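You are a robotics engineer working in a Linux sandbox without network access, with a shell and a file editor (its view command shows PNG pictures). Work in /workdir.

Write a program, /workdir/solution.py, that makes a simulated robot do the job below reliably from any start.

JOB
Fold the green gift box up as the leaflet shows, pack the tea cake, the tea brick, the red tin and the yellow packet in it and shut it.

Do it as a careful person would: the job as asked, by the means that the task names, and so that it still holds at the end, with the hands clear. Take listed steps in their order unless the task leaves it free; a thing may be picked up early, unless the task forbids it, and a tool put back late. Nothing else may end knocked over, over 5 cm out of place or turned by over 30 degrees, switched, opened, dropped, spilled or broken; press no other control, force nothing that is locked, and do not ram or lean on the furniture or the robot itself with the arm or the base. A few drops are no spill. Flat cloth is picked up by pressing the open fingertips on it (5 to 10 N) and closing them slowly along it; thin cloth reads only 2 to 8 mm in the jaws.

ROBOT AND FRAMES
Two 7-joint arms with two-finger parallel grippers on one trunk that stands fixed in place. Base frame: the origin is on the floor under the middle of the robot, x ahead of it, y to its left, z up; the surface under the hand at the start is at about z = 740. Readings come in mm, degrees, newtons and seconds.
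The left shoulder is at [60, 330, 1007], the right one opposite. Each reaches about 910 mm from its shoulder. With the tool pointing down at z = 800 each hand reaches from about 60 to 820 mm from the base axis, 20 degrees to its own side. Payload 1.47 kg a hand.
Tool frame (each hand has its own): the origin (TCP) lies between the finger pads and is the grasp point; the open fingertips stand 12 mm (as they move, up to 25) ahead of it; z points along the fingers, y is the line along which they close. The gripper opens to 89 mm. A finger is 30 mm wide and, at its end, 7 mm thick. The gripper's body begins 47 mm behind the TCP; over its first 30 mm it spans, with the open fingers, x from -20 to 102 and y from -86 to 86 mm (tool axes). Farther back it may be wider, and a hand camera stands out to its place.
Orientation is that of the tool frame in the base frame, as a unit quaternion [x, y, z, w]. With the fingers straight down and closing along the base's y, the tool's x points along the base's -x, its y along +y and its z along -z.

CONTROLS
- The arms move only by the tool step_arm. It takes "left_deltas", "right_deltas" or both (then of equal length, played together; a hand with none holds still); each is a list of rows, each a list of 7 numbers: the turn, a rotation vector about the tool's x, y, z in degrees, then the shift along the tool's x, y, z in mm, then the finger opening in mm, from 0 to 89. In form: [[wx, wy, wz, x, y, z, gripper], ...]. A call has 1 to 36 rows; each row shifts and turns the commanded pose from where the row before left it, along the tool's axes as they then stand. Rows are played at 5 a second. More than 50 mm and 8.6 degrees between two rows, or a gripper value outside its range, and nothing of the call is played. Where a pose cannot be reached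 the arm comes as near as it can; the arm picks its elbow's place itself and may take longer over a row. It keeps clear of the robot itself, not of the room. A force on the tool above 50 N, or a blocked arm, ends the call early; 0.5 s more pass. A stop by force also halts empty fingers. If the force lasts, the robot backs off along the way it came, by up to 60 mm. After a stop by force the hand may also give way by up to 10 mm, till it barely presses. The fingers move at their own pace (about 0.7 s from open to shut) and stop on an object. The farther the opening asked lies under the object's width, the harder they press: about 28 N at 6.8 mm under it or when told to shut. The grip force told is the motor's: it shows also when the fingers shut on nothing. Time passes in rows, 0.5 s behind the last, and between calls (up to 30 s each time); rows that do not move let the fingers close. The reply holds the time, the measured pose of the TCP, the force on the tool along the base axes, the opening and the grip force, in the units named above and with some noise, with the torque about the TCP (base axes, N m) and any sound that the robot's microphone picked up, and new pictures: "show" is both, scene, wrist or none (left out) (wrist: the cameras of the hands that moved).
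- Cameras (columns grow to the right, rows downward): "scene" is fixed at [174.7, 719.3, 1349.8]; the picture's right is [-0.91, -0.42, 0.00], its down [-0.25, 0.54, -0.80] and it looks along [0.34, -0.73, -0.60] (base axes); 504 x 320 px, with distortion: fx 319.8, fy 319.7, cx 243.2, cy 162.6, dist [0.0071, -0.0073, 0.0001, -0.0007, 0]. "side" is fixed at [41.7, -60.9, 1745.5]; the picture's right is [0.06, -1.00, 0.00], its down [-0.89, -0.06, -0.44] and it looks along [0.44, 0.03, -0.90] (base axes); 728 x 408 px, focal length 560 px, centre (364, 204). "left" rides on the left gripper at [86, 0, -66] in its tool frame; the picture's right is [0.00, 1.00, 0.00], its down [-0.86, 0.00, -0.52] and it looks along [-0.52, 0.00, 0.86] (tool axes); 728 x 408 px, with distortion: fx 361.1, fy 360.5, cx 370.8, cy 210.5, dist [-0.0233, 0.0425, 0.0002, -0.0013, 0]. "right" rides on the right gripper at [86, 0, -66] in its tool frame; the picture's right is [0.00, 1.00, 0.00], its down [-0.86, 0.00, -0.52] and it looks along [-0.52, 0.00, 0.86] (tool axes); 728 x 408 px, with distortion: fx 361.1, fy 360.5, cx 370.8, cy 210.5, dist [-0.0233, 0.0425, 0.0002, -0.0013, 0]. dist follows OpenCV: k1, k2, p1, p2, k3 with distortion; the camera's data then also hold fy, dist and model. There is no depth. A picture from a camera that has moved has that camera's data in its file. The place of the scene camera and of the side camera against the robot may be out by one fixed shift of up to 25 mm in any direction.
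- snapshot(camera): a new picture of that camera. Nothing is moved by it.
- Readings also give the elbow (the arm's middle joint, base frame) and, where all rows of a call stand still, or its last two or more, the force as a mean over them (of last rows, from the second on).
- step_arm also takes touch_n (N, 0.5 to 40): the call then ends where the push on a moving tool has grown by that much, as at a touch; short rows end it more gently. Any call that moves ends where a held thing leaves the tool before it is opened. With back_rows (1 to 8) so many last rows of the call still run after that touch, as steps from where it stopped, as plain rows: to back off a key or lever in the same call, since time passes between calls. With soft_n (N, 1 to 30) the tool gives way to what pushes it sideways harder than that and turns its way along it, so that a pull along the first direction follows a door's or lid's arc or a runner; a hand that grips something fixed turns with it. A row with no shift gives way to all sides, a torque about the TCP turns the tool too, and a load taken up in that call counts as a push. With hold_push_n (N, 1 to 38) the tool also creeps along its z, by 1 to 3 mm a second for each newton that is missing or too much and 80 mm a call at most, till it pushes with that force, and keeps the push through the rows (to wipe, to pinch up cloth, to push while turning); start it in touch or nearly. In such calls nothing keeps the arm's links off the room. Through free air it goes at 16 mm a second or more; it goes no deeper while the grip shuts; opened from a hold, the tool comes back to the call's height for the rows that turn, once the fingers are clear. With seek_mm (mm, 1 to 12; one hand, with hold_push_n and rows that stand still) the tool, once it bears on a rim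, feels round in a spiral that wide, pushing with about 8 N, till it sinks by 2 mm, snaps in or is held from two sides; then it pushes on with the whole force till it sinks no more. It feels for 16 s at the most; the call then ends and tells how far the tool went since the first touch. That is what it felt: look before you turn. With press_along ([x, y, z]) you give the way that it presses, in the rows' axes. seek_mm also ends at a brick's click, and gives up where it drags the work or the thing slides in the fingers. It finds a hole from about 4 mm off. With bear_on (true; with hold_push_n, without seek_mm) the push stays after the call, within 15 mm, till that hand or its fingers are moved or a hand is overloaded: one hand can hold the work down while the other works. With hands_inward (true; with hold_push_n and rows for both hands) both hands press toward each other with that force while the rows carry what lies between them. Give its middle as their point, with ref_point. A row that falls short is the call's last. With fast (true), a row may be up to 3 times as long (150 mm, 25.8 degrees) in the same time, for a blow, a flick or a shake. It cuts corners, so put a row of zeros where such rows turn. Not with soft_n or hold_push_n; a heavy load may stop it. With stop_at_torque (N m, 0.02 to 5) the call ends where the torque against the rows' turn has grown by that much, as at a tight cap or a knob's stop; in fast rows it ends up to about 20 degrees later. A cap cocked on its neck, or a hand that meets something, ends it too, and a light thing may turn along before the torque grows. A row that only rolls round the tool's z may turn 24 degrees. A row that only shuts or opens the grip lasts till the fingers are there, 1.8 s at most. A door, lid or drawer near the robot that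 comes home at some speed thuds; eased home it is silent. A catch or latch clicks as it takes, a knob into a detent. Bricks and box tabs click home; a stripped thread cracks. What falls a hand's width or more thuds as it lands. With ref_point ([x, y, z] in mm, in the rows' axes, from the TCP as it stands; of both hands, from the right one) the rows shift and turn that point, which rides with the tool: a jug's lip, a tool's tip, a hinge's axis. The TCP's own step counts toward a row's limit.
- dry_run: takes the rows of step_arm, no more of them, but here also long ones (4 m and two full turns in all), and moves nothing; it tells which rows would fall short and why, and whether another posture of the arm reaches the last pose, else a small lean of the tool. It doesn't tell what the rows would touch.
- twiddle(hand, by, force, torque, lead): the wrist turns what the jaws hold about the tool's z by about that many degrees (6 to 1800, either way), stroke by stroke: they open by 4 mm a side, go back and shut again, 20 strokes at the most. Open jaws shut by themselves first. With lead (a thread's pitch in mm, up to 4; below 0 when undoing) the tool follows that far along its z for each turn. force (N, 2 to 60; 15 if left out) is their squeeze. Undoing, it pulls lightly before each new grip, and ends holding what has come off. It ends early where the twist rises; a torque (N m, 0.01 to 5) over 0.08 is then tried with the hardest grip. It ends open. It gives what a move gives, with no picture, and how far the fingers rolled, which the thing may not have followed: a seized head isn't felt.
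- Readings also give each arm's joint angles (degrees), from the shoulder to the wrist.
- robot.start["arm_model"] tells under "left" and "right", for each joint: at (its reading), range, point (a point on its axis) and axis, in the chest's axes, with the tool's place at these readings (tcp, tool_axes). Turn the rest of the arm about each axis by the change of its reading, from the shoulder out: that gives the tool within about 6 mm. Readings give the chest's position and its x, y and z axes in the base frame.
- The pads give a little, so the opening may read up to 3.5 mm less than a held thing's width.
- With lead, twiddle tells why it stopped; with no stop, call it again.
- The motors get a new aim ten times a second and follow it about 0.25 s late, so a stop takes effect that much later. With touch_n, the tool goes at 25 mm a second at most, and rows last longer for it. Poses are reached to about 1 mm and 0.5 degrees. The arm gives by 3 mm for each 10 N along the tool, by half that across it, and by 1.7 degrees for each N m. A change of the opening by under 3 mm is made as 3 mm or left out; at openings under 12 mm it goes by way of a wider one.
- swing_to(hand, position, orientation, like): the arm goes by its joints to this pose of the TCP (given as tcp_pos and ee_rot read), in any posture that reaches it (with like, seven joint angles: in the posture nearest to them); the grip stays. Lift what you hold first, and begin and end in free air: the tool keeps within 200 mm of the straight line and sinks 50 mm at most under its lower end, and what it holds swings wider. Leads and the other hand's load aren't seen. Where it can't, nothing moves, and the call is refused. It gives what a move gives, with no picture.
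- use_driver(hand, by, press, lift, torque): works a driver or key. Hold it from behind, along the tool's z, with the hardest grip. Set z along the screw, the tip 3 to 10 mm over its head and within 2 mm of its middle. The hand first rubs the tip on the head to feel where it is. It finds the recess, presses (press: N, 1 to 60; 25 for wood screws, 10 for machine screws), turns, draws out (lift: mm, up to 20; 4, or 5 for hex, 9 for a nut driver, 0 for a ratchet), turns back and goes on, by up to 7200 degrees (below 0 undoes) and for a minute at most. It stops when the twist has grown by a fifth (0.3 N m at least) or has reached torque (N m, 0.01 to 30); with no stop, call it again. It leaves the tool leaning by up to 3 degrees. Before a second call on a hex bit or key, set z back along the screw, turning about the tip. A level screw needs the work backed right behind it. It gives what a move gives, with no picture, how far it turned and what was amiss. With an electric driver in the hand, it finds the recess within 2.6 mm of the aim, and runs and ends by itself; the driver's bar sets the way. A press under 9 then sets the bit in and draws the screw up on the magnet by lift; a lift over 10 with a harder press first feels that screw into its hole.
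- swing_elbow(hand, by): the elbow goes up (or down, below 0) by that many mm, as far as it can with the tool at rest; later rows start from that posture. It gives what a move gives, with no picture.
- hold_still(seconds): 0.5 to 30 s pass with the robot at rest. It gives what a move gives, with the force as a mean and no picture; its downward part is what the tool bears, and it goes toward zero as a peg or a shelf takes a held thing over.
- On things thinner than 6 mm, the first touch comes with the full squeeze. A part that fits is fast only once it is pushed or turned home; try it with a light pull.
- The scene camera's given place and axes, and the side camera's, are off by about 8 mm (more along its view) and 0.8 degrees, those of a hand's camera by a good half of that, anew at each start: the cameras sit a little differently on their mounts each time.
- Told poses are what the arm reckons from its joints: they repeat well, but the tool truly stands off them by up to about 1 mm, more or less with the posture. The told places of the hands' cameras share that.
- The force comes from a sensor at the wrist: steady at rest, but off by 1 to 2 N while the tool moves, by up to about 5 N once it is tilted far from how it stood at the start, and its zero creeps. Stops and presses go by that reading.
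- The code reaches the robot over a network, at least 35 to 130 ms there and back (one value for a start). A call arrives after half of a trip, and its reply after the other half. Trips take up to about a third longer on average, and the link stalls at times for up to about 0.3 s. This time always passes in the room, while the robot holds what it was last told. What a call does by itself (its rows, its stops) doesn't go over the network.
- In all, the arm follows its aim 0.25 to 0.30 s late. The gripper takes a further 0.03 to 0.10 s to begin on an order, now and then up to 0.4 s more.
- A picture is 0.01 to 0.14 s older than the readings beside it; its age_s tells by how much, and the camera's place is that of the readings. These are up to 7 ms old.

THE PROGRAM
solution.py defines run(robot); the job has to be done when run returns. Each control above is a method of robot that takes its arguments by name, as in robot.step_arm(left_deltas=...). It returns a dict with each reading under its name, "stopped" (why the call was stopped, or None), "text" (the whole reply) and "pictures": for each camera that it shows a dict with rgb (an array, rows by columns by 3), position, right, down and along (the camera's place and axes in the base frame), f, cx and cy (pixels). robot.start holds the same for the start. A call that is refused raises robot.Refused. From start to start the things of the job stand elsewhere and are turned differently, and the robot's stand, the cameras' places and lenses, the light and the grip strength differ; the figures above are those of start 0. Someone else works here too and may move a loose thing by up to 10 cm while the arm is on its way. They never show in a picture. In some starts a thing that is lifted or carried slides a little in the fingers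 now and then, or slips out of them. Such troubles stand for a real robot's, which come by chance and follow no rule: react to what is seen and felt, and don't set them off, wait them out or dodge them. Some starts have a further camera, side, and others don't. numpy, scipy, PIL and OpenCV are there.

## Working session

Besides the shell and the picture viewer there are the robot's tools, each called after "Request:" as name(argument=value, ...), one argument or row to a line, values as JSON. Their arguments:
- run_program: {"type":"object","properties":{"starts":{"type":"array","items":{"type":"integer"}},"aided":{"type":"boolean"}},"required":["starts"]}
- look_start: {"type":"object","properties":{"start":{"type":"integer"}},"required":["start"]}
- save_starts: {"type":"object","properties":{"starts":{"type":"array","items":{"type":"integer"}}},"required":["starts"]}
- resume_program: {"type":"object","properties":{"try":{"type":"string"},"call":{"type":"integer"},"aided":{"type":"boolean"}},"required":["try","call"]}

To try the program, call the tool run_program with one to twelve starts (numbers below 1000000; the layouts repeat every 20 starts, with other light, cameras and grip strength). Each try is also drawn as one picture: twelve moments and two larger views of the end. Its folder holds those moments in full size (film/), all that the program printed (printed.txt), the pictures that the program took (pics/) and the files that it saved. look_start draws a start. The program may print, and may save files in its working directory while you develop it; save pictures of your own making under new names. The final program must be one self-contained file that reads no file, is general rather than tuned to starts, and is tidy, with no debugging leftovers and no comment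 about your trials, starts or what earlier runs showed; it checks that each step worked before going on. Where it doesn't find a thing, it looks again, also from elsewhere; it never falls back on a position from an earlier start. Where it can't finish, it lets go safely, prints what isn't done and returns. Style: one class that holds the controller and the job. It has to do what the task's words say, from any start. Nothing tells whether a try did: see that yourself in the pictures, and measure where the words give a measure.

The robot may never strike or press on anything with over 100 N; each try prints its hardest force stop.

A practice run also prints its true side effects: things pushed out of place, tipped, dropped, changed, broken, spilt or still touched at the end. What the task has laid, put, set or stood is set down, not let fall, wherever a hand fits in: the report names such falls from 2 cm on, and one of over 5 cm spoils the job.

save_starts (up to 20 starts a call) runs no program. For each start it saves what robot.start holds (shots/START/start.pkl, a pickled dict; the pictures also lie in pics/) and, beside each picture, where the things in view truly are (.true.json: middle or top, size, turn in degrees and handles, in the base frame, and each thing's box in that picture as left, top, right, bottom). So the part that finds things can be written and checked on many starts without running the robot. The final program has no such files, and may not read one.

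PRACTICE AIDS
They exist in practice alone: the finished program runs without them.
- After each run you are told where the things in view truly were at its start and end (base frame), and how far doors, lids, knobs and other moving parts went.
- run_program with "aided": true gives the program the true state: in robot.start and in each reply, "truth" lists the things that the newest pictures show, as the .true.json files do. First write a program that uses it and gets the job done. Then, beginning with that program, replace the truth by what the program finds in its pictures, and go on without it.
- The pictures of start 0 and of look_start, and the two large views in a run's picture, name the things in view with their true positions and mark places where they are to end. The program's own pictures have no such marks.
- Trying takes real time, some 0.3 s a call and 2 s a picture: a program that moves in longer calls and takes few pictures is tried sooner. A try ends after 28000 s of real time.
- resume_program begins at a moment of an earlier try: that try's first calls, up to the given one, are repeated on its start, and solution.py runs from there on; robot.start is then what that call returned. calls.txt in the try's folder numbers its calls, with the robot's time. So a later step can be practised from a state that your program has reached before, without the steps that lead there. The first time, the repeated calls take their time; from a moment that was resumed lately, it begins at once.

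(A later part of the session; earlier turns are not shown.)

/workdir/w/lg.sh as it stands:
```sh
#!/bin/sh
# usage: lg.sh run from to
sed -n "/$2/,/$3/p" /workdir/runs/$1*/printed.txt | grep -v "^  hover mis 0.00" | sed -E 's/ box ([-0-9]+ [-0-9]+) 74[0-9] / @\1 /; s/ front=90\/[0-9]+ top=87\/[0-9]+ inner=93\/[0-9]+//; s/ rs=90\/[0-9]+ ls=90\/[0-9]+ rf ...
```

Request:
resume_program(
  try="082_start167",
  call=33,
  aided=true,
)

```text
start 167: the program ran to its end; ended at 172 s after 38 calls; force stops 0; side effects: none; picture: runs/083_start167/film.png
truly, at the start (base frame, mm): green gift box middle [527.0, 160.0, 741.0], turned 169.0 degrees; tea cake middle [485.0, 462.0, 750.0], turned -17.0 degrees; green gift box inside top [526.0, 158.0, 743.0], turned 169.0 degrees; tea brick middle [686.0, -163.0, 749.0], turned 86.0 degrees; red tin middle [595.0, 412.0, 750.0], turned 107.0 degrees; yellow packet middle [327.0, -131.0, 750.0], turned 113.0 degrees; green gift box lid middle [487.0, -41.0, 741.0], turned to 0.0 degrees (shut 90.0, open 0.0); green gift box right lid wing middle [388.0, -25.0, 741.0], turned to 0.0 degrees (shut 90.0, open 0.0); green gift box back wall middle [506.0, 57.0, 741.0], turned to -0.0 degrees (shut 90.0, open 0.0); green gift box lid flap middle [468.0, -135.0, 741.0], turned to 0.0 degrees (shut 90.0, open 0.0); green gift box right front ear middle [440.0, 287.0, 741.0], turned to -0.0 degrees (shut 90.0, open 0.0); green gift box right back ear middle [398.0, 79.0, 741.0], turned to 0.0 degrees (shut 90.0, open 0.0); green gift box left lid wing middle [584.0, -64.0, 741.0], turned to 0.0 degrees (shut 90.0, open 0.0); green gift box left back ear middle [614.0, 36.0, 741.0], turned to 0.0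 degrees (shut 90.0, open 0.0); green gift box inner wall middle [558.0, 316.0, 741.0], turned to 0.0 degrees (shut 90.0, open 0.0); green gift box wall top middle [552.0, 290.0, 741.0], turned to -0.0 degrees (shut 90.0, open 0.0)
truly, at the end (base frame, mm): green gift box middle [531.0, 161.0, 741.0], turned 169.0 degrees; tea cake middle [485.0, 462.0, 750.0], turned -17.0 degrees; green gift box inside top [530.0, 159.0, 743.0], turned 169.0 degrees; tea brick middle [686.0, -163.0, 749.0], turned 86.0 degrees; red tin middle [595.0, 412.0, 750.0], turned 107.0 degrees; yellow packet middle [327.0, -131.0, 750.0], turned 113.0 degrees; green gift box right side middle [446.0, 178.0, 765.0], turned to 90.6 degrees (shut 90.0, open 0.0); green gift box right front ear middle [453.0, 283.0, 765.0], turned to -27.7 degrees (shut 90.0, open 0.0); green gift box back wall middle [510.0, 58.0, 741.0], turned to 0.0 degrees (shut 90.0, open 0.0); green gift box left side middle [639.0, 139.0, 742.0], turned to 0.3 degrees (shut 90.0, open 0.0); green gift box right back ear middle [414.0, 81.0, 765.0], turned to -27.7 degrees (shut 90.0, open 0.0); green gift box left back ear middle [617.0, 37.0, 742.0], turned to 0.3 degrees (shut 90.0, open 0.0); green gift box front wall middle [552.0, 264.0, 742.0], turned to 0.2 degrees (shut 90.0, open 0.0); green gift box left front ear middle [660.0, 244.0, 742.0], turned to 0.2 degrees (shut 90.0, open 0.0); green gift box wall top middle [557.0, 291.0, 742.0], turned to -0.0 degrees (shut 90.0, open 0.0); green gift box inner wall middle [562.0, 316.0, 742.0], turned to -0.0 degrees (shut 90.0, open 0.0)
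truly, parts that move: green gift box lid turns from 90 (shut) to 0 (open) degrees: 0 at the start, -0.2 to 0 on the way, -0.2 at the end; green gift box right lid wing turns from 90 (shut) to 0 (open) degrees: 0 at the start, 0 to 0 on the way, 0 at the end; green gift box back wall turns from 90 (shut) to 0 (open) degrees: -0 at the start, -0 to 0.2 on the way, 0 at the end; green gift box lid flap turns from 90 (shut) to 0 (open) degrees: 0 at the start, 0 to 0 on the way, -0 at the end; green gift box right front ear turns from 90 (shut) to 0 (open) degrees: -0 at the start, -53.1 to -0 on the way, -27.7 at the end; green gift box right back ear turns from 90 (shut) to 0 (open) degrees: 0 at the start, -53.1 to 0.2 on the way, -27.7 at the end; green gift box left lid wing turns from 90 (shut) to 0 (open) degrees: 0 at the start, 0 to 0 on the way, -0 at the end; green gift box left back ear turns from 90 (shut) to 0 (open) degrees: 0 at the start, 0 to 0.3 on the way, 0.3 at the end
1298. ] ap 49 
  first l [ 85.6 -13.6  38.7] F[10.3 -2.3  3.2] g61.5 rs=43 box 531 161 741 169 0
     ['left_deltas'] 2 R [547.5 134.3 766. ] [ 4.1 -3.9 31.6] [33.2 52.8  3.6 75.9 34.  52.9 70.5] L [-9.1  3.5  3.2] [ 116.9  308.8 1298. ] ap 48 
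     ['left_deltas'] 5 R [547.5 134.3 766. ] [ 3.9 -4.1 32. ] [33.2 52.8  3.6 75.9 34.  52.9 70.5] L [ 0.1 -0.1  0.1] [ 124.   306.  1297.1] ap 65 
     ['left_deltas'] 2 R [547.5 134.3 766. ] [ 3.8 -4.  32.1] [33.2 52.8  3.6 75.9 34.  53.  70.4] L [ 0.2 -0.1 -0.1] [ 124.   306.  1297.1] ap 65 
   laden [ 9.6 -1.6  3.2] [-0.2  0.2 -0.1]
     ['right_deltas'] 5 R [548.7 134.4 766.4] [ 2.1 -3.7 25.2] [33.1 53.6  3.5 74.1 33.5 54.7 71. ] L [ 0.  -0.1  0. ] [ 124.   306.  1297.1] ap 66 
     ['left_deltas'] 2 R [548.7 134.5 766.4] [ 2.  -3.7 25.5] [33.1 53.7  3.5 74.  33.4 54.8 71. ] L [ 0.  -0.3  0. ] [ 137.9  301.  1292.9] ap 64 
     ['left_deltas'] 10 R [548.8 134.5 766.4] [ 2.4 -3.4 24.9] [33.1 53.7  3.5 73.9 33.4 54.8 71. ] L [-3.2 -0.2 -3. ] [ 114.9  309.9 1299. ] ap 53 
     ['left_deltas'] 6 R [548.8 134.5 766.4] [ 2.5 -3.3 24.7] [33.1 53.7  3.5 74.  33.4 54.8 71. ] L [-4.2  1.2  1.5] [ 150.   297.9 1288.9] ap 40 
     ['left_deltas'] 4 R [548.8 134.5 766.4] [ 2.5 -3.4 25. ] [33.1 53.7  3.5 73.9 33.4 54.8 71. ] L [-7.2  0.6  0. ] [ 151.9  298.1 1287.8] ap 38 
  foot 7.2 -0.3 l [ 72.  -11.8   7.5] F[7.2 0.9 0. ] g25.5 rs=78 box 531 161 741 169 0
     ['left_deltas'] 3 R [548.8 134.5 766.4] [ 2.9 -3.1 24.5] [33.1 53.7  3.5 73.9 33.4 54.8 71. ] L [-12.1   1.3   3. ] [ 153.  298. 1288.] ap 38 
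  foot 12.1 -0.7 l [ 71.1 -11.8   7.5] F[12.1  1.2  3. ] g26.4 rs=78 box 531 161 741 168 0
     ['left_deltas'] 7 R [548.9 134.6 766.4] [ 2.6 -3.3 24.8] [33.1 53.7  3.5 73.9 33.4 54.8 71. ] L [-2.4  0.3 -3.2] [ 117.   310.  1299.2] ap 47 
     ['left_deltas'] 9 R [548.9 134.5 766.4] [ 2.5 -3.4 24.8] [33.1 53.7  3.5 74.  33.4 54.8 71. ] L [-3.9  0.7  0.2] [ 136.9  303.9 1292.9] ap 27 
     ['left_deltas'] 16 R [548.8 134.5 766.4] [ 2.9 -3.2 24.4] [33.1 53.7  3.5 74.  33.5 54.7 70.9] L [-9.  3. 13.] [ 153.8  299.1 1287.7] ap 21 
  second l [ 40.7 -11.4  25.2] F[ 9.4 -1.1 13. ] g18.0 rs=148 box 531 161 741 168 0
     ['left_deltas'] 13 R [548.9 134.6 766.4] [ 2.5 -3.2 24.5] [33.1 53.7  3.5 74.  33.4 54.7 70.9] L [ 0.1 -0.2 -0.2] [ 114.1  311.  1299. ] ap 48 
     ['left_deltas'] 5 R [548.9 134.6 766.4] [ 2.6 -3.3 24.7] [33.1 53.7  3.5 74.  33.4 54.8 70.9] L [ 0.1 -0.3 -0.6] [  88.1  319.  1303.2] ap 49 
end t=172 cpu=7 20:00:32
```

```bash
cd /workdir; sed -n 1,24p runs/083_start167/printed.txt | sed -E 's/  +/ /g; s/\[[0-9. -]{30,45}\] L/L/' | cut -c1-170; w/lg.sh 082_start167 "== raise the right side" "== raise the left" | head -14
```

```text
wall 19:58:57
pair 13 ('right', 22, 24, 27, 2, 1, 0)
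 hover mis 0.002 vs truth -1.4 3.2 -0.9 vs last -1.1 2.8 -0.7
 ['right_deltas'] 3 R [551. 135.6 776.3] [ 0. -0.1 0.9] L [-0.1 -0.2 -0.1] [ 10. 320. 1299.9] ap 255 
 ['right_deltas'] 11 R [547.4 134.6 766.3] [-1.3 -6.9 34.1] L [ 0.1 0. -0.1] [ 10. 320. 1299.9] ap 258 
 ['right_deltas'] 3 R [546.1 134.2 766. ] [ 0.8 -6.3 35.4] L [ 0.1 0. -0.1] [ 10. 320. 1299.9] ap 259 
 press r [-17.4 14.3 7.7] F[-2.1 5.6 33.6] g63.6 box 527 161 741 169 0
 ['left_deltas'] 5 R [545.8 134.3 765.9] [ 0.6 -6.4 35.8] L [0. 0.1 0. ] [ 85.2 320.1 1303. ] ap 71 
 hover mis 0.001 vs truth 0.5 1.4 -0.5 vs last 0.9 2.0 -0.3
 ['left_deltas'] 5 R [545.6 134.2 766. ] [ 1.1 -5.2 34.6] L [-0.3 -0.9 2.2] [ 136. 301.2 1292.8] ap 68 
 ['left_deltas'] 5 R [545.6 134.2 766. ] [ 1.2 -4.8 34.3] L [-5.1 0.5 4.6] [ 143.8 299.2 1291. ] ap 58 
 edge l [104.4 -12.2 3.1] F[5.1 0.6 4.6] g57.3 box 527 161 741 169 0
 ['left_deltas'] 4 R [545.6 134.2 766. ] [ 1.3 -4.8 34.1] L [-12.2 1.3 1.3] [ 147. 298. 1290.1] ap 58 
 preload l [103.5 -12.3 2.5] F[12.2 1.2 1.3] g57.9 box 527 161 741 169 0
 ['left_deltas'] 3 R [545.6 134.2 766. ] [ 1.5 -4.7 34. ] L [-13.8 2. 2.6] [ 147. 298. 1290.1] ap 58 
 preload l [103.2 -12.3 2.3] F[13.9 0.8 2.6] g58.8 box 527 161 741 169 0
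 ['left_deltas'] 3 R [545.8 134.2 766. ] [ 1.9 -4.4 34. ] L [-15.9 1.5 3.9] [ 148. 298. 1290.1] ap 58 
 preload l [102.7 -12.5 2.4] F[15.9 1.7 3.9] g59.1 box 527 161 741 169 0
 ['left_deltas'] 15 R [547.5 134.3 766. ] [ 4. -4.2 31.8] L [-9.6 4.4 3.2] [ 118.1 309.1 1298. ] ap 49 
 first l [ 85.6 -13.6 38.7] F[10.3 -2.3 3.2] g61.5 rs=43 box 531 161 741 169 0
 ['left_deltas'] 2 R [547.5 134.3 766. ] [ 4.1 -3.9 31.6] L [-9.1 3.5 3.2] [ 116.9 308.8 1298. ] ap 48 
 ['left_deltas'] 5 R [547.5 134.3 766. ] [ 3.9 -4.1 32. ] L [ 0.1 -0.1 0.1] [ 124. 306. 1297.1] ap 65 
 ['left_deltas'] 2 R [547.5 134.3 766. ] [ 3.8 -4. 32.1] L [ 0.2 -0.1 -0.1] [ 124. 306. 1297.1] ap 65 
 laden [ 9.6 -1.6 3.2] [-0.2 0.2 -0.1]
== raise the right side t=100 cpu=41
pair 13 ('right', 22, 24, 27, 2, 1, 0)
 press r [-17.6 14.6 8. ] F[-2.6 7. 33.6] g63.3
 edge l [104.2 -11.6 3.1] F[ 5. -0.3 7.2] g57.3
 edge l [103.7 -11.6 2.7] F[9.7 1. 8. ] g57.9
 preload l [103.4 -11.7 2.5] F[12.8 1.3 2.4] g58.5
 preload l [103.1 -11.8 2.5] F[13.8 2.1 2.9] g58.5
 preload l [102.8 -11.9 2.4] F[14.7 0.7 3.7] g58.8
CUT [] stopped in row 5 (right hand): the force on the tool passed its limit at 50 N (the readings are from after the stop)
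Trouble while trying to raise the right side: a hand met too much resistance.
 look mis 0.001 vs truth 4.8 0.0 -0.5 vs last 4.8 0.0 -0.5 rs=-1
== raise the right side t=161 cpu=58
pair 8 ('right', 18, 24, 27, 2, 1, 0)
 shift 6.3
```

```bash
cd /workdir; cat final.sh; sh final.sh w/final.py; python3 w/lint.py w/final.py; sh final.sh; wc solution.py; diff solution.py w/final.py && echo same; ls runs | tail -5
```

```text
cd /workdir; { cat $(ls src/[0-9]*.py | grep -v dev) | grep -v '#D$'; printf '\n\ndef run(robot):\n    GiftBoxJob(robot).work()\n'; } > ${1:-solution.py}; python3 -m py_compile ${1:-solution.py}
longest line 166 lines 1596
 1596 11836 93579 solution.py
same
082_start177
082_start179
082_start187
082_start197
083_start167
```

Request:
run_program(
  starts=[200,201,204,208,211,213,214,215,216,218,225,227],
  aided=false,
)

```text
start 200: the program ran to its end; ended at 1199 s after 502 calls; force stops 0; side effects: none; picture: runs/084_start200/film.png
truly, at the start (base frame, mm): green gift box middle [443.0, 84.0, 741.0], turned -177.0 degrees; tea cake middle [552.0, 333.0, 750.0], turned -88.0 degrees; green gift box inside top [444.0, 83.0, 743.0], turned -177.0 degrees; tea brick middle [517.0, -395.0, 749.0], turned 95.0 degrees; red tin middle [378.0, 382.0, 750.0], turned 154.0 degrees; yellow packet middle [354.0, -461.0, 750.0], turned 141.0 degrees; green gift box lid flap middle [458.0, -216.0, 741.0], turned to 0.0 degrees (shut 90.0, open 0.0); green gift box left lid wing middle [554.0, -119.0, 741.0], turned to 0.0 degrees (shut 90.0, open 0.0); green gift box lid middle [453.0, -121.0, 741.0], turned to 0.0 degrees (shut 90.0, open 0.0); green gift box front wall middle [438.0, 189.0, 741.0], turned to -0.0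 degrees (shut 90.0, open 0.0); green gift box wall top middle [437.0, 216.0, 741.0], turned to -0.0 degrees (shut 90.0, open 0.0); green gift box inner wall middle [436.0, 243.0, 741.0], turned to 0.0 degrees (shut 90.0, open 0.0); green gift box right front ear middle [328.0, 186.0, 741.0], turned to -0.0 degrees (shut 90.0, open 0.0); green gift box left front ear middle [548.0, 197.0, 741.0], turned to -0.0 degrees (shut 90.0, open 0.0); green gift box right side middle [333.0, 79.0, 741.0], turned to 0.0 degrees (shut 90.0, open 0.0); green gift box right lid wing middle [354.0, -129.0, 741.0], turned to 0.0 degrees (shut 90.0, open 0.0)
truly, at the end (base frame, mm): green gift box middle [458.0, 79.0, 741.0], turned 174.0 degrees; tea cake middle [497.0, 108.0, 753.0], turned -94.0 degrees; green gift box inside top [457.0, 77.0, 743.0], turned 174.0 degrees; tea brick middle [425.0, 116.0, 752.0], turned 84.0 degrees; red tin middle [490.0, 38.0, 753.0], turned -32.0 degrees; yellow packet middle [420.0, 48.0, 753.0], turned 84.0 degrees; green gift box wall top middle [466.0, 157.0, 789.0], turned to 87.4 degrees (shut 90.0, open 0.0); green gift box right front ear middle [409.0, 163.0, 765.0], turned to 89.6 degrees (shut 90.0, open 0.0); green gift box front wall middle [466.0, 160.0, 765.0], turned to 89.4 degrees (shut 90.0, open 0.0); green gift box inner wall middle [466.0, 153.0, 766.0], turned to 91.7 degrees (shut 90.0, open 0.0); green gift box lid flap middle [465.0, 150.0, 763.0], turned to 88.4 degrees (shut 90.0, open 0.0); green gift box left front ear middle [523.0, 151.0, 765.0], turned to 89.6 degrees (shut 90.0, open 0.0); green gift box lid middle [457.0, 74.0, 785.0], turned to 92.0 degrees (shut 90.0, open 0.0); green gift box right side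 middle [371.0, 88.0, 765.0], turned to 89.5 degrees (shut 90.0, open 0.0); green gift box right lid wing middle [375.0, 86.0, 767.0], turned to 87.7 degrees (shut 90.0, open 0.0); green gift box left lid wing middle [540.0, 68.0, 767.0], turned to 87.7 degrees (shut 90.0, open 0.0)
truly, parts that move: green gift box lid flap turns from 90 (shut) to 0 (open) degrees: 0 at the start, 0 to 140.5 on the way, 88.4 at the end; green gift box left lid wing turns from 90 (shut) to 0 (open) degrees: 0 at the start, 0 to 146.7 on the way, 87.7 at the end; green gift box lid turns from 90 (shut) to 0 (open) degrees: 0 at the start, -1 to 92 on the way, 92 at the end; green gift box front wall turns from 90 (shut) to 0 (open) degrees: -0 at the start, -0.5 to 90.6 on the way, 89.4 at the end; green gift box wall top turns from 90 (shut) to 0 (open) degrees: -0 at the start, -0.2 to 97.8 on the way, 87.4 at the end; green gift box inner wall turns from 90 (shut) to 0 (open) degrees: 0 at the start, 0 to 108.5 on the way, 91.7 at the end; green gift box right front ear turns from 90 (shut) to 0 (open) degrees: -0 at the start, -59.3 to 153.8 on the way, 89.6 at the end; green gift box left front ear turns from 90 (shut) to 0 (open) degrees: -0 at the start, -56.2 to 152.9 on the way, 89.6 at the end
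Trouble while trying to pack the tea brick: the tea brick slipped out.
The box is folded, packed and shut.

start 201: the program ran to its end; ended at 1259 s after 516 calls; force stops 0; side effects: none; picture: runs/084_start201/film.png
truly, at the start (base frame, mm): green gift box middle [548.0, 59.0, 741.0], turned 165.0 degrees; tea cake middle [720.0, 303.0, 750.0], turned 33.0 degrees; green gift box inside top [548.0, 57.0, 743.0], turned 165.0 degrees; tea brick middle [694.0, -190.0, 749.0], turned 78.0 degrees; red tin middle [496.0, 517.0, 750.0], turned 180.0 degrees; yellow packet middle [651.0, -279.0, 750.0], turned 97.0 degrees; green gift box right front ear middle [471.0, 192.0, 741.0], turned to -0.0 degrees (shut 90.0, open 0.0); green gift box right side middle [442.0, 88.0, 741.0], turned to 0.0 degrees (shut 90.0, open 0.0); green gift box wall top middle [583.0, 186.0, 741.0], turned to -0.0 degrees (shut 90.0, open 0.0); green gift box front wall middle [576.0, 160.0, 741.0], turned to -0.0 degrees (shut 90.0, open 0.0); green gift box inner wall middle [590.0, 212.0, 741.0], turned to 0.0 degrees (shut 90.0, open 0.0); green gift box right lid wing middle [396.0, -115.0, 741.0], turned to 0.0 degrees (shut 90.0, open 0.0); green gift box lid middle [493.0, -139.0, 741.0], turned to 0.0 degrees (shut 90.0, open 0.0); green gift box lid flap middle [468.0, -231.0, 741.0], turned to 0.0 degrees (shut 90.0, open 0.0); green gift box back wall middle [520.0, -43.0, 741.0], turned to -0.0 degrees (shut 90.0, open 0.0); green gift box right back ear middle [414.0, -13.0, 741.0], turned to 0.0 degrees (shut 90.0, open 0.0)
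truly, at the end (base frame, mm): green gift box middle [539.0, 59.0, 741.0], turned 168.0 degrees; tea cake middle [582.0, 81.0, 753.0], turned 22.0 degrees; green gift box inside top [539.0, 57.0, 743.0], turned 168.0 degrees; tea brick middle [508.0, 101.0, 752.0], turned 78.0 degrees; red tin middle [566.0, 13.0, 753.0], turned 168.0 degrees; yellow packet middle [496.0, 34.0, 753.0], turned 78.0 degrees; green gift box right front ear middle [499.0, 148.0, 765.0], turned to 89.6 degrees (shut 90.0, open 0.0); green gift box wall top middle [555.0, 136.0, 789.0], turned to 88.3 degrees (shut 90.0, open 0.0); green gift box front wall middle [555.0, 139.0, 765.0], turned to 89.4 degrees (shut 90.0, open 0.0); green gift box inner wall middle [554.0, 132.0, 766.0], turned to 90.8 degrees (shut 90.0, open 0.0); green gift box lid flap middle [553.0, 129.0, 763.0], turned to 88.5 degrees (shut 90.0, open 0.0); green gift box right side middle [454.0, 77.0, 765.0], turned to 89.9 degrees (shut 90.0, open 0.0); green gift box right lid wing middle [457.0, 74.0, 767.0], turned to 87.8 degrees (shut 90.0, open 0.0); green gift box left front ear middle [611.0, 124.0, 765.0], turned to 89.6 degrees (shut 90.0, open 0.0); green gift box lid middle [538.0, 55.0, 785.0], turned to 91.9 degrees (shut 90.0, open 0.0)
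truly, parts that move: green gift box right front ear turns from 90 (shut) to 0 (open) degrees: -0 at the start, -37.4 to 148.6 on the way, 89.6 at the end; green gift box right side turns from 90 (shut) to 0 (open) degrees: 0 at the start, 0 to 148.8 on the way, 89.9 at the end; green gift box wall top turns from 90 (shut) to 0 (open) degrees: -0 at the start, -0 to 97.4 on the way, 88.3 at the end; green gift box front wall turns from 90 (shut) to 0 (open) degrees: -0 at the start, -0.3 to 90.6 on the way, 89.4 at the end; green gift box inner wall turns from 90 (shut) to 0 (open) degrees: 0 at the start, 0 to 108.1 on the way, 90.8 at the end; green gift box right lid wing turns from 90 (shut) to 0 (open) degrees: 0 at the start, 0 to 144.4 on the way, 87.8 at the end; green gift box lid turns from 90 (shut) to 0 (open) degrees: 0 at the start, -1 to 91.9 on the way, 91.9 at the end; green gift box lid flap turns from 90 (shut) to 0 (open) degrees: 0 at the start, 0 to 140.4 on the way, 88.5 at the end
Trouble while trying to turn the back ears in: the fingers come down on the left back ear.
The box is folded, packed and shut.

start 204: the program ran to its end; ended at 1339 s after 552 calls; force stops 0; side effects: none; picture: runs/084_start204/film.png
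truly, at the start (base frame, mm): green gift box middle [625.0, -6.0, 741.0], turned -158.0 degrees; tea cake middle [578.0, 425.0, 750.0], turned 32.0 degrees; green gift box inside top [626.0, -7.0, 743.0], turned -158.0 degrees; tea brick middle [617.0, -397.0, 749.0], turned 91.0 degrees; red tin middle [583.0, 236.0, 750.0], turned -89.0 degrees; yellow packet middle [506.0, -266.0, 750.0], turned 138.0 degrees; green gift box right front ear middle [484.0, 54.0, 741.0], turned to -0.0 degrees (shut 90.0, open 0.0); green gift box inner wall middle [567.0, 142.0, 741.0], turned to 0.0 degrees (shut 90.0, open 0.0); green gift box wall top middle [577.0, 117.0, 741.0], turned to -0.0 degrees (shut 90.0, open 0.0); green gift box front wall middle [587.0, 92.0, 741.0], turned to -0.0 degrees (shut 90.0, open 0.0); green gift box right back ear middle [562.0, -143.0, 741.0], turned to 0.0 degrees (shut 90.0, open 0.0); green gift box right side middle [523.0, -46.0, 741.0], turned to 0.0 degrees (shut 90.0, open 0.0); green gift box right lid wing middle [609.0, -236.0, 741.0], turned to 0.0 degrees (shut 90.0, open 0.0); green gift box left front ear middle [688.0, 135.0, 741.0], turned to -0.0 degrees (shut 90.0, open 0.0); green gift box back wall middle [664.0, -104.0, 741.0], turned to -0.0 degrees (shut 90.0, open 0.0); green gift box left side middle [728.0, 35.0, 741.0], turned to 0.0 degrees (shut 90.0, open 0.0)
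truly, at the end (base frame, mm): green gift box middle [510.0, 55.0, 741.0], turned -167.0 degrees; tea cake middle [537.0, 94.0, 753.0], turned 45.0 degrees; green gift box inside top [510.0, 53.0, 743.0], turned -167.0 degrees; tea brick middle [466.0, 71.0, 752.0], turned -77.0 degrees; red tin middle [552.0, 27.0, 753.0], turned -121.0 degrees; yellow packet middle [482.0, 8.0, 753.0], turned 13.0 degrees; green gift box wall top middle [492.0, 131.0, 789.0], turned to 87.4 degrees (shut 90.0, open 0.0); green gift box front wall middle [491.0, 134.0, 765.0], turned to 89.4 degrees (shut 90.0, open 0.0); green gift box inner wall middle [493.0, 127.0, 766.0], turned to 91.7 degrees (shut 90.0, open 0.0); green gift box left front ear middle [548.0, 144.0, 765.0], turned to 89.6 degrees (shut 90.0, open 0.0); green gift box lid flap middle [494.0, 124.0, 763.0], turned to 88.4 degrees (shut 90.0, open 0.0); green gift box lid middle [511.0, 50.0, 785.0], turned to 92.0 degrees (shut 90.0, open 0.0); green gift box right side middle [425.0, 35.0, 765.0], turned to 89.5 degrees (shut 90.0, open 0.0); green gift box right lid wing middle [430.0, 34.0, 767.0], turned to 87.7 degrees (shut 90.0, open 0.0); green gift box left side middle [594.0, 74.0, 765.0], turned to 89.4 degrees (shut 90.0, open 0.0); green gift box left lid wing middle [591.0, 71.0, 767.0], turned to 87.7 degrees (shut 90.0, open 0.0)
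truly, parts that move: green gift box right front ear turns from 90 (shut) to 0 (open) degrees: -0 at the start, -52.2 to 153.5 on the way, 89.6 at the end; green gift box inner wall turns from 90 (shut) to 0 (open) degrees: 0 at the start, -0.1 to 107.6 on the way, 91.7 at the end; green gift box wall top turns from 90 (shut) to 0 (open) degrees: -0 at the start, -0 to 97.7 on the way, 87.4 at the end; green gift box front wall turns from 90 (shut) to 0 (open) degrees: -0 at the start, -0.1 to 90.6 on the way, 89.4 at the end; green gift box right back ear turns from 90 (shut) to 0 (open) degrees: 0 at the start, -52.2 to 157.9 on the way, 91.7 at the end; green gift box right side turns from 90 (shut) to 0 (open) degrees: 0 at the start, 0 to 152.7 on the way, 89.5 at the end; green gift box right lid wing turns from 90 (shut) to 0 (open) degrees: 0 at the start, 0 to 142.9 on the way, 87.7 at the end; green gift box left front ear turns from 90 (shut) to 0 (open) degrees: -0 at the start, -35.8 to 150.2 on the way, 89.6 at the end
The box is folded, packed and shut.

start 208: the program ran to its end; ended at 1283 s after 539 calls; force stops 0; side effects: none; picture: runs/084_start208/film.png
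truly, at the start (base frame, mm): green gift box middle [556.0, -13.0, 741.0], turned -157.0 degrees; tea cake middle [576.0, 281.0, 750.0], turned -103.0 degrees; green gift box inside top [557.0, -15.0, 743.0], turned -157.0 degrees; tea brick middle [406.0, -433.0, 749.0], turned 12.0 degrees; red tin middle [492.0, 455.0, 750.0], turned -151.0 degrees; yellow packet middle [382.0, -152.0, 750.0], turned 114.0 degrees; green gift box lid middle [637.0, -202.0, 741.0], turned to 0.0 degrees (shut 90.0, open 0.0); green gift box back wall middle [598.0, -110.0, 741.0], turned to -0.0 degrees (shut 90.0, open 0.0); green gift box right lid wing middle [546.0, -244.0, 741.0], turned to 0.0 degrees (shut 90.0, open 0.0); green gift box left lid wing middle [730.0, -165.0, 741.0], turned to 0.0 degrees (shut 90.0, open 0.0); green gift box lid flap middle [675.0, -290.0, 741.0], turned to 0.0 degrees (shut 90.0, open 0.0); green gift box right back ear middle [496.0, -153.0, 741.0], turned to 0.0 degrees (shut 90.0, open 0.0); green gift box left back ear middle [699.0, -66.0, 741.0], turned to 0.0 degrees (shut 90.0, open 0.0); green gift box right side middle [455.0, -56.0, 741.0], turned to 0.0 degrees (shut 90.0, open 0.0); green gift box left side middle [658.0, 30.0, 741.0], turned to 0.0 degrees (shut 90.0, open 0.0); green gift box inner wall middle [494.0, 133.0, 741.0], turned to 0.0 degrees (shut 90.0, open 0.0)
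truly, at the end (base frame, mm): green gift box middle [484.0, 25.0, 741.0], turned -162.0 degrees; green gift box inside top [484.0, 23.0, 743.0], turned -162.0 degrees; tea brick middle [438.0, 41.0, 752.0], turned -161.0 degrees; red tin middle [529.0, 2.0, 753.0], turned -177.0 degrees; yellow packet middle [461.0, -23.0, 753.0], turned 108.0 degrees; green gift box wall top middle [459.0, 99.0, 789.0], turned to 87.1 degrees (shut 90.0, open 0.0); green gift box left front ear middle [514.0, 118.0, 765.0], turned to 89.6 degrees (shut 90.0, open 0.0); green gift box front wall middle [458.0, 103.0, 765.0], turned to 89.4 degrees (shut 90.0, open 0.0); green gift box inner wall middle [460.0, 96.0, 766.0], turned to 92.0 degrees (shut 90.0, open 0.0); green gift box lid flap middle [461.0, 93.0, 763.0], turned to 88.4 degrees (shut 90.0, open 0.0); green gift box right front ear middle [405.0, 81.0, 765.0], turned to 89.6 degrees (shut 90.0, open 0.0); green gift box right back ear middle [451.0, -67.0, 765.0], turned to 93.0 degrees (shut 90.0, open 0.0); green gift box back wall middle [509.0, -52.0, 765.0], turned to 90.5 degrees (shut 90.0, open 0.0); green gift box lid middle [485.0, 21.0, 785.0], turned to 92.0 degrees (shut 90.0, open 0.0); green gift box left side middle [566.0, 52.0, 765.0], turned to 89.4 degrees (shut 90.0, open 0.0); green gift box left lid wing middle [563.0, 49.0, 767.0], turned to 87.7 degrees (shut 90.0, open 0.0)
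truly, parts that move: green gift box lid turns from 90 (shut) to 0 (open) degrees: 0 at the start, -0.9 to 92 on the way, 92 at the end; green gift box back wall turns from 90 (shut) to 0 (open) degrees: -0 at the start, -0.4 to 90.6 on the way, 90.5 at the end; green gift box right lid wing turns from 90 (shut) to 0 (open) degrees: 0 at the start, 0 to 144.3 on the way, 87.7 at the end; green gift box left lid wing turns from 90 (shut) to 0 (open) degrees: 0 at the start, 0 to 143.1 on the way, 87.7 at the end; green gift box lid flap turns from 90 (shut) to 0 (open) degrees: 0 at the start, 0 to 143.9 on the way, 88.4 at the end; green gift box right back ear turns from 90 (shut) to 0 (open) degrees: 0 at the start, -51.2 to 159.2 on the way, 93 at the end; green gift box left back ear turns from 90 (shut) to 0 (open) degrees: 0 at the start, -48.9 to 150.8 on the way, 90 at the end; green gift box right side turns from 90 (shut) to 0 (open) degrees: 0 at the start, 0 to 152.5 on the way, 89.6 at the end
Trouble while trying to pack the tea brick: the tea brick slipped out.
The box is folded, packed and shut.

start 211: the program ran to its end; ended at 1276 s after 502 calls; force stops 0; side effects: none; picture: runs/084_start211/film.png
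truly, at the start (base frame, mm): green gift box middle [640.0, 15.0, 741.0], turned -173.0 degrees; tea cake middle [526.0, 300.0, 750.0], turned 72.0 degrees; green gift box inside top [640.0, 13.0, 743.0], turned -173.0 degrees; tea brick middle [518.0, -480.0, 749.0], turned 9.0 degrees; red tin middle [731.0, 247.0, 750.0], turned 117.0 degrees; yellow packet middle [468.0, -387.0, 750.0], turned 143.0 degrees; green gift box right front ear middle [518.0, 108.0, 741.0], turned to -0.0 degrees (shut 90.0, open 0.0); green gift box inner wall middle [621.0, 173.0, 741.0], turned to 0.0 degrees (shut 90.0, open 0.0); green gift box wall top middle [624.0, 146.0, 741.0], turned to -0.0 degrees (shut 90.0, open 0.0); green gift box front wall middle [627.0, 120.0, 741.0], turned to -0.0 degrees (shut 90.0, open 0.0); green gift box right side middle [531.0, 2.0, 741.0], turned to 0.0 degrees (shut 90.0, open 0.0); green gift box right back ear middle [544.0, -102.0, 741.0], turned to 0.0 degrees (shut 90.0, open 0.0); green gift box right lid wing middle [566.0, -204.0, 741.0], turned to 0.0 degrees (shut 90.0, open 0.0); green gift box lid middle [665.0, -189.0, 741.0], turned to 0.0 degrees (shut 90.0, open 0.0); green gift box back wall middle [653.0, -89.0, 741.0], turned to -0.0 degrees (shut 90.0, open 0.0); green gift box left front ear middle [736.0, 135.0, 741.0], turned to -0.0 degrees (shut 90.0, open 0.0)
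truly, at the end (base frame, mm): green gift box middle [540.0, 64.0, 741.0], turned -174.0 degrees; tea cake middle [572.0, 99.0, 753.0], turned 78.0 degrees; green gift box inside top [541.0, 62.0, 743.0], turned -174.0 degrees; tea brick middle [497.0, 92.0, 752.0], turned 96.0 degrees; red tin middle [580.0, 30.0, 753.0], turned 79.0 degrees; yellow packet middle [510.0, 23.0, 753.0], turned 6.0 degrees; green gift box wall top middle [533.0, 142.0, 789.0], turned to 88.8 degrees (shut 90.0, open 0.0); green gift box right front ear middle [475.0, 136.0, 765.0], turned to 89.6 degrees (shut 90.0, open 0.0); green gift box front wall middle [532.0, 145.0, 765.0], turned to 89.4 degrees (shut 90.0, open 0.0); green gift box inner wall middle [533.0, 138.0, 766.0], turned to 90.3 degrees (shut 90.0, open 0.0); green gift box lid flap middle [533.0, 135.0, 763.0], turned to 88.4 degrees (shut 90.0, open 0.0); green gift box left front ear middle [590.0, 147.0, 765.0], turned to 89.6 degrees (shut 90.0, open 0.0); green gift box lid middle [541.0, 59.0, 785.0], turned to 91.9 degrees (shut 90.0, open 0.0); green gift box right side middle [454.0, 55.0, 765.0], turned to 89.5 degrees (shut 90.0, open 0.0); green gift box right lid wing middle [458.0, 53.0, 767.0], turned to 87.7 degrees (shut 90.0, open 0.0); green gift box left lid wing middle [623.0, 70.0, 767.0], turned to 87.7 degrees (shut 90.0, open 0.0)
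truly, parts that move: green gift box right front ear turns from 90 (shut) to 0 (open) degrees: -0 at the start, -46.2 to 153 on the way, 89.6 at the end; green gift box inner wall turns from 90 (shut) to 0 (open) degrees: 0 at the start, 0 to 108.2 on the way, 90.3 at the end; green gift box wall top turns from 90 (shut) to 0 (open) degrees: -0 at the start, -0 to 97 on the way, 88.8 at the end; green gift box front wall turns from 90 (shut) to 0 (open) degrees: -0 at the start, -0.1 to 90.5 on the way, 89.4 at the end; green gift box right side turns from 90 (shut) to 0 (open) degrees: 0 at the start, 0 to 151.1 on the way, 89.5 at the end; green gift box right back ear turns from 90 (shut) to 0 (open) degrees: 0 at the start, -46.2 to 157.4 on the way, 91.9 at the end; green gift box right lid wing turns from 90 (shut) to 0 (open) degrees: 0 at the start, 0 to 145.3 on the way, 87.7 at the end; green gift box lid turns from 90 (shut) to 0 (open) degrees: 0 at the start, -0.6 to 91.9 on the way, 91.9 at the end
The box is folded, packed and shut.

start 213: the program ran to its end; ended at 1145 s after 470 calls; force stops 0; side effects: none; picture: runs/084_start213/film.png
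truly, at the start (base frame, mm): green gift box middle [368.0, 62.0, 741.0], turned 179.0 degrees; tea cake middle [443.0, 412.0, 750.0], turned 136.0 degrees; green gift box inside top [368.0, 61.0, 743.0], turned 179.0 degrees; tea brick middle [440.0, -320.0, 749.0], turned -169.0 degrees; red tin middle [331.0, 422.0, 750.0], turned -157.0 degrees; yellow packet middle [286.0, -346.0, 750.0], turned 86.0 degrees; green gift box left lid wing middle [463.0, -148.0, 741.0], turned to 0.0 degrees (shut 90.0, open 0.0); green gift box left back ear middle [475.0, -45.0, 741.0], turned to 0.0 degrees (shut 90.0, open 0.0); green gift box lid middle [363.0, -143.0, 741.0], turned to 0.0 degrees (shut 90.0, open 0.0); green gift box back wall middle [365.0, -43.0, 741.0], turned to -0.0 degrees (shut 90.0, open 0.0); green gift box left side middle [478.0, 60.0, 741.0], turned to 0.0 degrees (shut 90.0, open 0.0); green gift box lid flap middle [361.0, -238.0, 741.0], turned to 0.0 degrees (shut 90.0, open 0.0); gift box leaflet middle [669.0, 105.0, 873.0], turned -95.0 degrees; green gift box right lid wing middle [263.0, -144.0, 741.0], turned to 0.0 degrees (shut 90.0, open 0.0); green gift box inner wall middle [372.0, 221.0, 741.0], turned to 0.0 degrees (shut 90.0, open 0.0); green gift box right back ear middle [256.0, -40.0, 741.0], turned to 0.0 degrees (shut 90.0, open 0.0)
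truly, at the end (base frame, mm): green gift box middle [376.0, 60.0, 741.0], turned -178.0 degrees; tea cake middle [412.0, 96.0, 753.0], turned -42.0 degrees; green gift box inside top [376.0, 59.0, 743.0], turned -178.0 degrees; red tin middle [415.0, 27.0, 753.0], turned -110.0 degrees; yellow packet middle [341.0, 24.0, 753.0], turned 0.0 degrees; green gift box wall top middle [374.0, 139.0, 789.0], turned to 88.8 degrees (shut 90.0, open 0.0); green gift box left front ear middle [431.0, 140.0, 765.0], turned to 89.6 degrees (shut 90.0, open 0.0); green gift box front wall middle [374.0, 142.0, 765.0], turned to 89.4 degrees (shut 90.0, open 0.0); green gift box inner wall middle [374.0, 135.0, 766.0], turned to 90.4 degrees (shut 90.0, open 0.0); green gift box lid flap middle [374.0, 132.0, 763.0], turned to 88.3 degrees (shut 90.0, open 0.0); green gift box right front ear middle [316.0, 137.0, 765.0], turned to 89.6 degrees (shut 90.0, open 0.0); green gift box lid middle [376.0, 56.0, 785.0], turned to 92.0 degrees (shut 90.0, open 0.0); green gift box left side middle [463.0, 63.0, 765.0], turned to 89.4 degrees (shut 90.0, open 0.0); green gift box left lid wing middle [459.0, 61.0, 767.0], turned to 87.7 degrees (shut 90.0, open 0.0); gift box leaflet middle [669.0, 105.0, 873.0], turned -95.0 degrees; green gift box right lid wing middle [294.0, 56.0, 767.0], turned to 87.7 degrees (shut 90.0, open 0.0)
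truly, parts that move: green gift box left lid wing turns from 90 (shut) to 0 (open) degrees: 0 at the start, 0 to 145 on the way, 87.7 at the end; green gift box left back ear turns from 90 (shut) to 0 (open) degrees: 0 at the start, -33.8 to 154.7 on the way, 90.1 at the end; green gift box lid turns from 90 (shut) to 0 (open) degrees: 0 at the start, -0.9 to 92 on the way, 92 at the end; green gift box back wall turns from 90 (shut) to 0 (open) degrees: -0 at the start, -0.9 to 90.6 on the way, 90.5 at the end; green gift box left side turns from 90 (shut) to 0 (open) degrees: 0 at the start, 0 to 148.1 on the way, 89.4 at the end; green gift box lid flap turns from 90 (shut) to 0 (open) degrees: 0 at the start, 0 to 141.5 on the way, 88.3 at the end; green gift box right lid wing turns from 90 (shut) to 0 (open) degrees: 0 at the start, 0 to 145.6 on the way, 87.7 at the end; green gift box inner wall turns from 90 (shut) to 0 (open) degrees: 0 at the start, 0 to 108.5 on the way, 90.4 at the end
The box is folded, packed and shut.

start 214: the program ran to its end; ended at 1190 s after 514 calls; force stops 0; side effects: none; picture: runs/084_start214/film.png
truly, at the start (base frame, mm): green gift box middle [482.0, 17.0, 741.0], turned 142.0 degrees; tea cake middle [356.0, 396.0, 750.0], turned -111.0 degrees; green gift box inside top [481.0, 16.0, 743.0], turned 142.0 degrees; tea brick middle [452.0, -323.0, 749.0], turned -79.0 degrees; red tin middle [562.0, 306.0, 750.0], turned 97.0 degrees; yellow packet middle [649.0, -262.0, 750.0], turned 157.0 degrees; green gift box left back ear middle [504.0, -133.0, 741.0], turned to 0.0 degrees (shut 90.0, open 0.0); green gift box back wall middle [417.0, -66.0, 741.0], turned to -0.0 degrees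 (shut 90.0, open 0.0); green gift box left lid wing middle [433.0, -209.0, 741.0], turned to 0.0 degrees (shut 90.0, open 0.0); green gift box lid middle [356.0, -145.0, 741.0], turned to 0.0 degrees (shut 90.0, open 0.0); green gift box left side middle [569.0, -51.0, 741.0], turned to 0.0 degrees (shut 90.0, open 0.0); green gift box right back ear middle [331.0, 2.0, 741.0], turned to 0.0 degrees (shut 90.0, open 0.0); green gift box right lid wing middle [275.0, -86.0, 741.0], turned to 0.0 degrees (shut 90.0, open 0.0); green gift box lid flap middle [297.0, -220.0, 741.0], turned to 0.0 degrees (shut 90.0, open 0.0); green gift box right front ear middle [461.0, 170.0, 741.0], turned to -0.0 degrees (shut 90.0, open 0.0); green gift box right side middle [395.0, 85.0, 741.0], turned to 0.0 degrees (shut 90.0, open 0.0)
truly, at the end (base frame, mm): green gift box middle [472.0, 43.0, 741.0], turned 159.0 degrees; tea cake middle [516.0, 57.0, 753.0], turned 48.0 degrees; green gift box inside top [471.0, 42.0, 743.0], turned 159.0 degrees; tea brick middle [447.0, 84.0, 752.0], turned -110.0 degrees; red tin middle [494.0, -1.0, 753.0], turned 77.0 degrees; yellow packet middle [424.0, 20.0, 753.0], turned 160.0 degrees; green gift box right front ear middle [446.0, 137.0, 765.0], turned to 89.6 degrees (shut 90.0, open 0.0); green gift box wall top middle [499.0, 117.0, 789.0], turned to 89.7 degrees (shut 90.0, open 0.0); green gift box front wall middle [501.0, 120.0, 765.0], turned to 89.4 degrees (shut 90.0, open 0.0); green gift box inner wall middle [498.0, 113.0, 765.0], turned to 89.4 degrees (shut 90.0, open 0.0); green gift box lid flap middle [497.0, 110.0, 763.0], turned to 88.3 degrees (shut 90.0, open 0.0); green gift box right side middle [391.0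, 74.0, 765.0], turned to 89.5 degrees (shut 90.0, open 0.0); green gift box left front ear middle [553.0, 97.0, 765.0], turned to 89.6 degrees (shut 90.0, open 0.0); green gift box right lid wing middle [394.0, 70.0, 767.0], turned to 87.7 degrees (shut 90.0, open 0.0); green gift box lid middle [470.0, 39.0, 785.0], turned to 92.0 degrees (shut 90.0, open 0.0); green gift box left back ear middle [501.0, -50.0, 765.0], turned to 92.4 degrees (shut 90.0, open 0.0)
truly, parts that move: green gift box left back ear turns from 90 (shut) to 0 (open) degrees: 0 at the start, -44 to 156.7 on the way, 92.4 at the end; green gift box back wall turns from 90 (shut) to 0 (open) degrees: -0 at the start, -0.7 to 90.6 on the way, 90.5 at the end; green gift box left lid wing turns from 90 (shut) to 0 (open) degrees: 0 at the start, 0 to 144.7 on the way, 87.7 at the end; green gift box lid turns from 90 (shut) to 0 (open) degrees: 0 at the start, -0.7 to 92 on the way, 92 at the end; green gift box left side turns from 90 (shut) to 0 (open) degrees: 0 at the start, 0 to 150.7 on the way, 89.5 at the end; green gift box right back ear turns from 90 (shut) to 0 (open) degrees: 0 at the start, -51.7 to 156.1 on the way, 90.9 at the end; green gift box right lid wing turns from 90 (shut) to 0 (open) degrees: 0 at the start, 0 to 143.9 on the way, 87.7 at the end; green gift box lid flap turns from 90 (shut) to 0 (open) degrees: 0 at the start, 0 to 140.1 on the way, 88.3 at the end
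The box is folded, packed and shut.

start 215: the program ran to its end; ended at 1204 s after 494 calls; force stops 0; side effects: none; picture: runs/084_start215/film.png
truly, at the start (base frame, mm): green gift box middle [567.0, 26.0, 741.0], turned -174.0 degrees; tea cake middle [688.0, 367.0, 750.0], turned -108.0 degrees; green gift box inside top [568.0, 24.0, 743.0], turned -174.0 degrees; tea brick middle [621.0, -398.0, 749.0], turned -105.0 degrees; red tin middle [474.0, 346.0, 750.0], turned 81.0 degrees; yellow packet middle [835.0, -308.0, 750.0], turned -82.0 degrees; green gift box right front ear middle [446.0, 121.0, 741.0], turned to -0.0 degrees (shut 90.0, open 0.0); green gift box inner wall middle [550.0, 184.0, 741.0], turned to 0.0 degrees (shut 90.0, open 0.0); green gift box wall top middle [553.0, 157.0, 741.0], turned to -0.0 degrees (shut 90.0, open 0.0); green gift box front wall middle [556.0, 131.0, 741.0], turned to -0.0 degrees (shut 90.0, open 0.0); green gift box right lid wing middle [491.0, -192.0, 741.0], turned to 0.0 degrees (shut 90.0, open 0.0); green gift box right back ear middle [470.0, -90.0, 741.0], turned to 0.0 degrees (shut 90.0, open 0.0); green gift box right side middle [458.0, 14.0, 741.0], turned to 0.0 degrees (shut 90.0, open 0.0); green gift box lid middle [590.0, -178.0, 741.0], turned to 0.0 degrees (shut 90.0, open 0.0); green gift box back wall middle [579.0, -79.0, 741.0], turned to -0.0 degrees (shut 90.0, open 0.0); green gift box left front ear middle [665.0, 145.0, 741.0], turned to -0.0 degrees (shut 90.0, open 0.0)
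truly, at the end (base frame, mm): green gift box middle [509.0, 43.0, 741.0], turned -171.0 degrees; tea cake middle [540.0, 80.0, 753.0], turned -145.0 degrees; green gift box inside top [510.0, 41.0, 743.0], turned -171.0 degrees; tea brick middle [467.0, 69.0, 752.0], turned -81.0 degrees; red tin middle [549.0, 13.0, 753.0], turned -136.0 degrees; yellow packet middle [478.0, -2.0, 753.0], turned -171.0 degrees; green gift box wall top middle [498.0, 120.0, 789.0], turned to 88.7 degrees (shut 90.0, open 0.0); green gift box front wall middle [497.0, 124.0, 765.0], turned to 89.4 degrees (shut 90.0, open 0.0); green gift box right front ear middle [441.0, 112.0, 765.0], turned to 89.6 degrees (shut 90.0, open 0.0); green gift box inner wall middle [498.0, 116.0, 766.0], turned to 90.4 degrees (shut 90.0, open 0.0); green gift box lid flap middle [499.0, 113.0, 763.0], turned to 88.4 degrees (shut 90.0, open 0.0); green gift box left front ear middle [554.0, 129.0, 765.0], turned to 89.6 degrees (shut 90.0, open 0.0); green gift box right back ear middle [461.0, -42.0, 765.0], turned to 92.8 degrees (shut 90.0, open 0.0); green gift box lid middle [510.0, 38.0, 785.0], turned to 92.0 degrees (shut 90.0, open 0.0); green gift box right side middle [424.0, 30.0, 765.0], turned to 89.6 degrees (shut 90.0, open 0.0); green gift box right lid wing middle [428.0, 28.0, 767.0], turned to 87.7 degrees (shut 90.0, open 0.0)
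truly, parts that move: green gift box right front ear turns from 90 (shut) to 0 (open) degrees: -0 at the start, -50.7 to 155.4 on the way, 89.6 at the end; green gift box inner wall turns from 90 (shut) to 0 (open) degrees: 0 at the start, 0 to 108 on the way, 90.4 at the end; green gift box wall top turns from 90 (shut) to 0 (open) degrees: -0 at the start, -0.1 to 97.7 on the way, 88.7 at the end; green gift box front wall turns from 90 (shut) to 0 (open) degrees: -0 at the start, -0.3 to 90.6 on the way, 89.4 at the end; green gift box right lid wing turns from 90 (shut) to 0 (open) degrees: 0 at the start, 0 to 144.8 on the way, 87.7 at the end; green gift box right back ear turns from 90 (shut) to 0 (open) degrees: 0 at the start, -50.7 to 158.5 on the way, 92.8 at the end; green gift box right side turns from 90 (shut) to 0 (open) degrees: 0 at the start, 0 to 152.3 on the way, 89.6 at the end; green gift box lid turns from 90 (shut) to 0 (open) degrees: 0 at the start, -0.8 to 92 on the way, 92 at the end
The box is folded, packed and shut.

start 216: the program ran to its end; ended at 1278 s after 516 calls; force stops 0; side effects: none; picture: runs/084_start216/film.png
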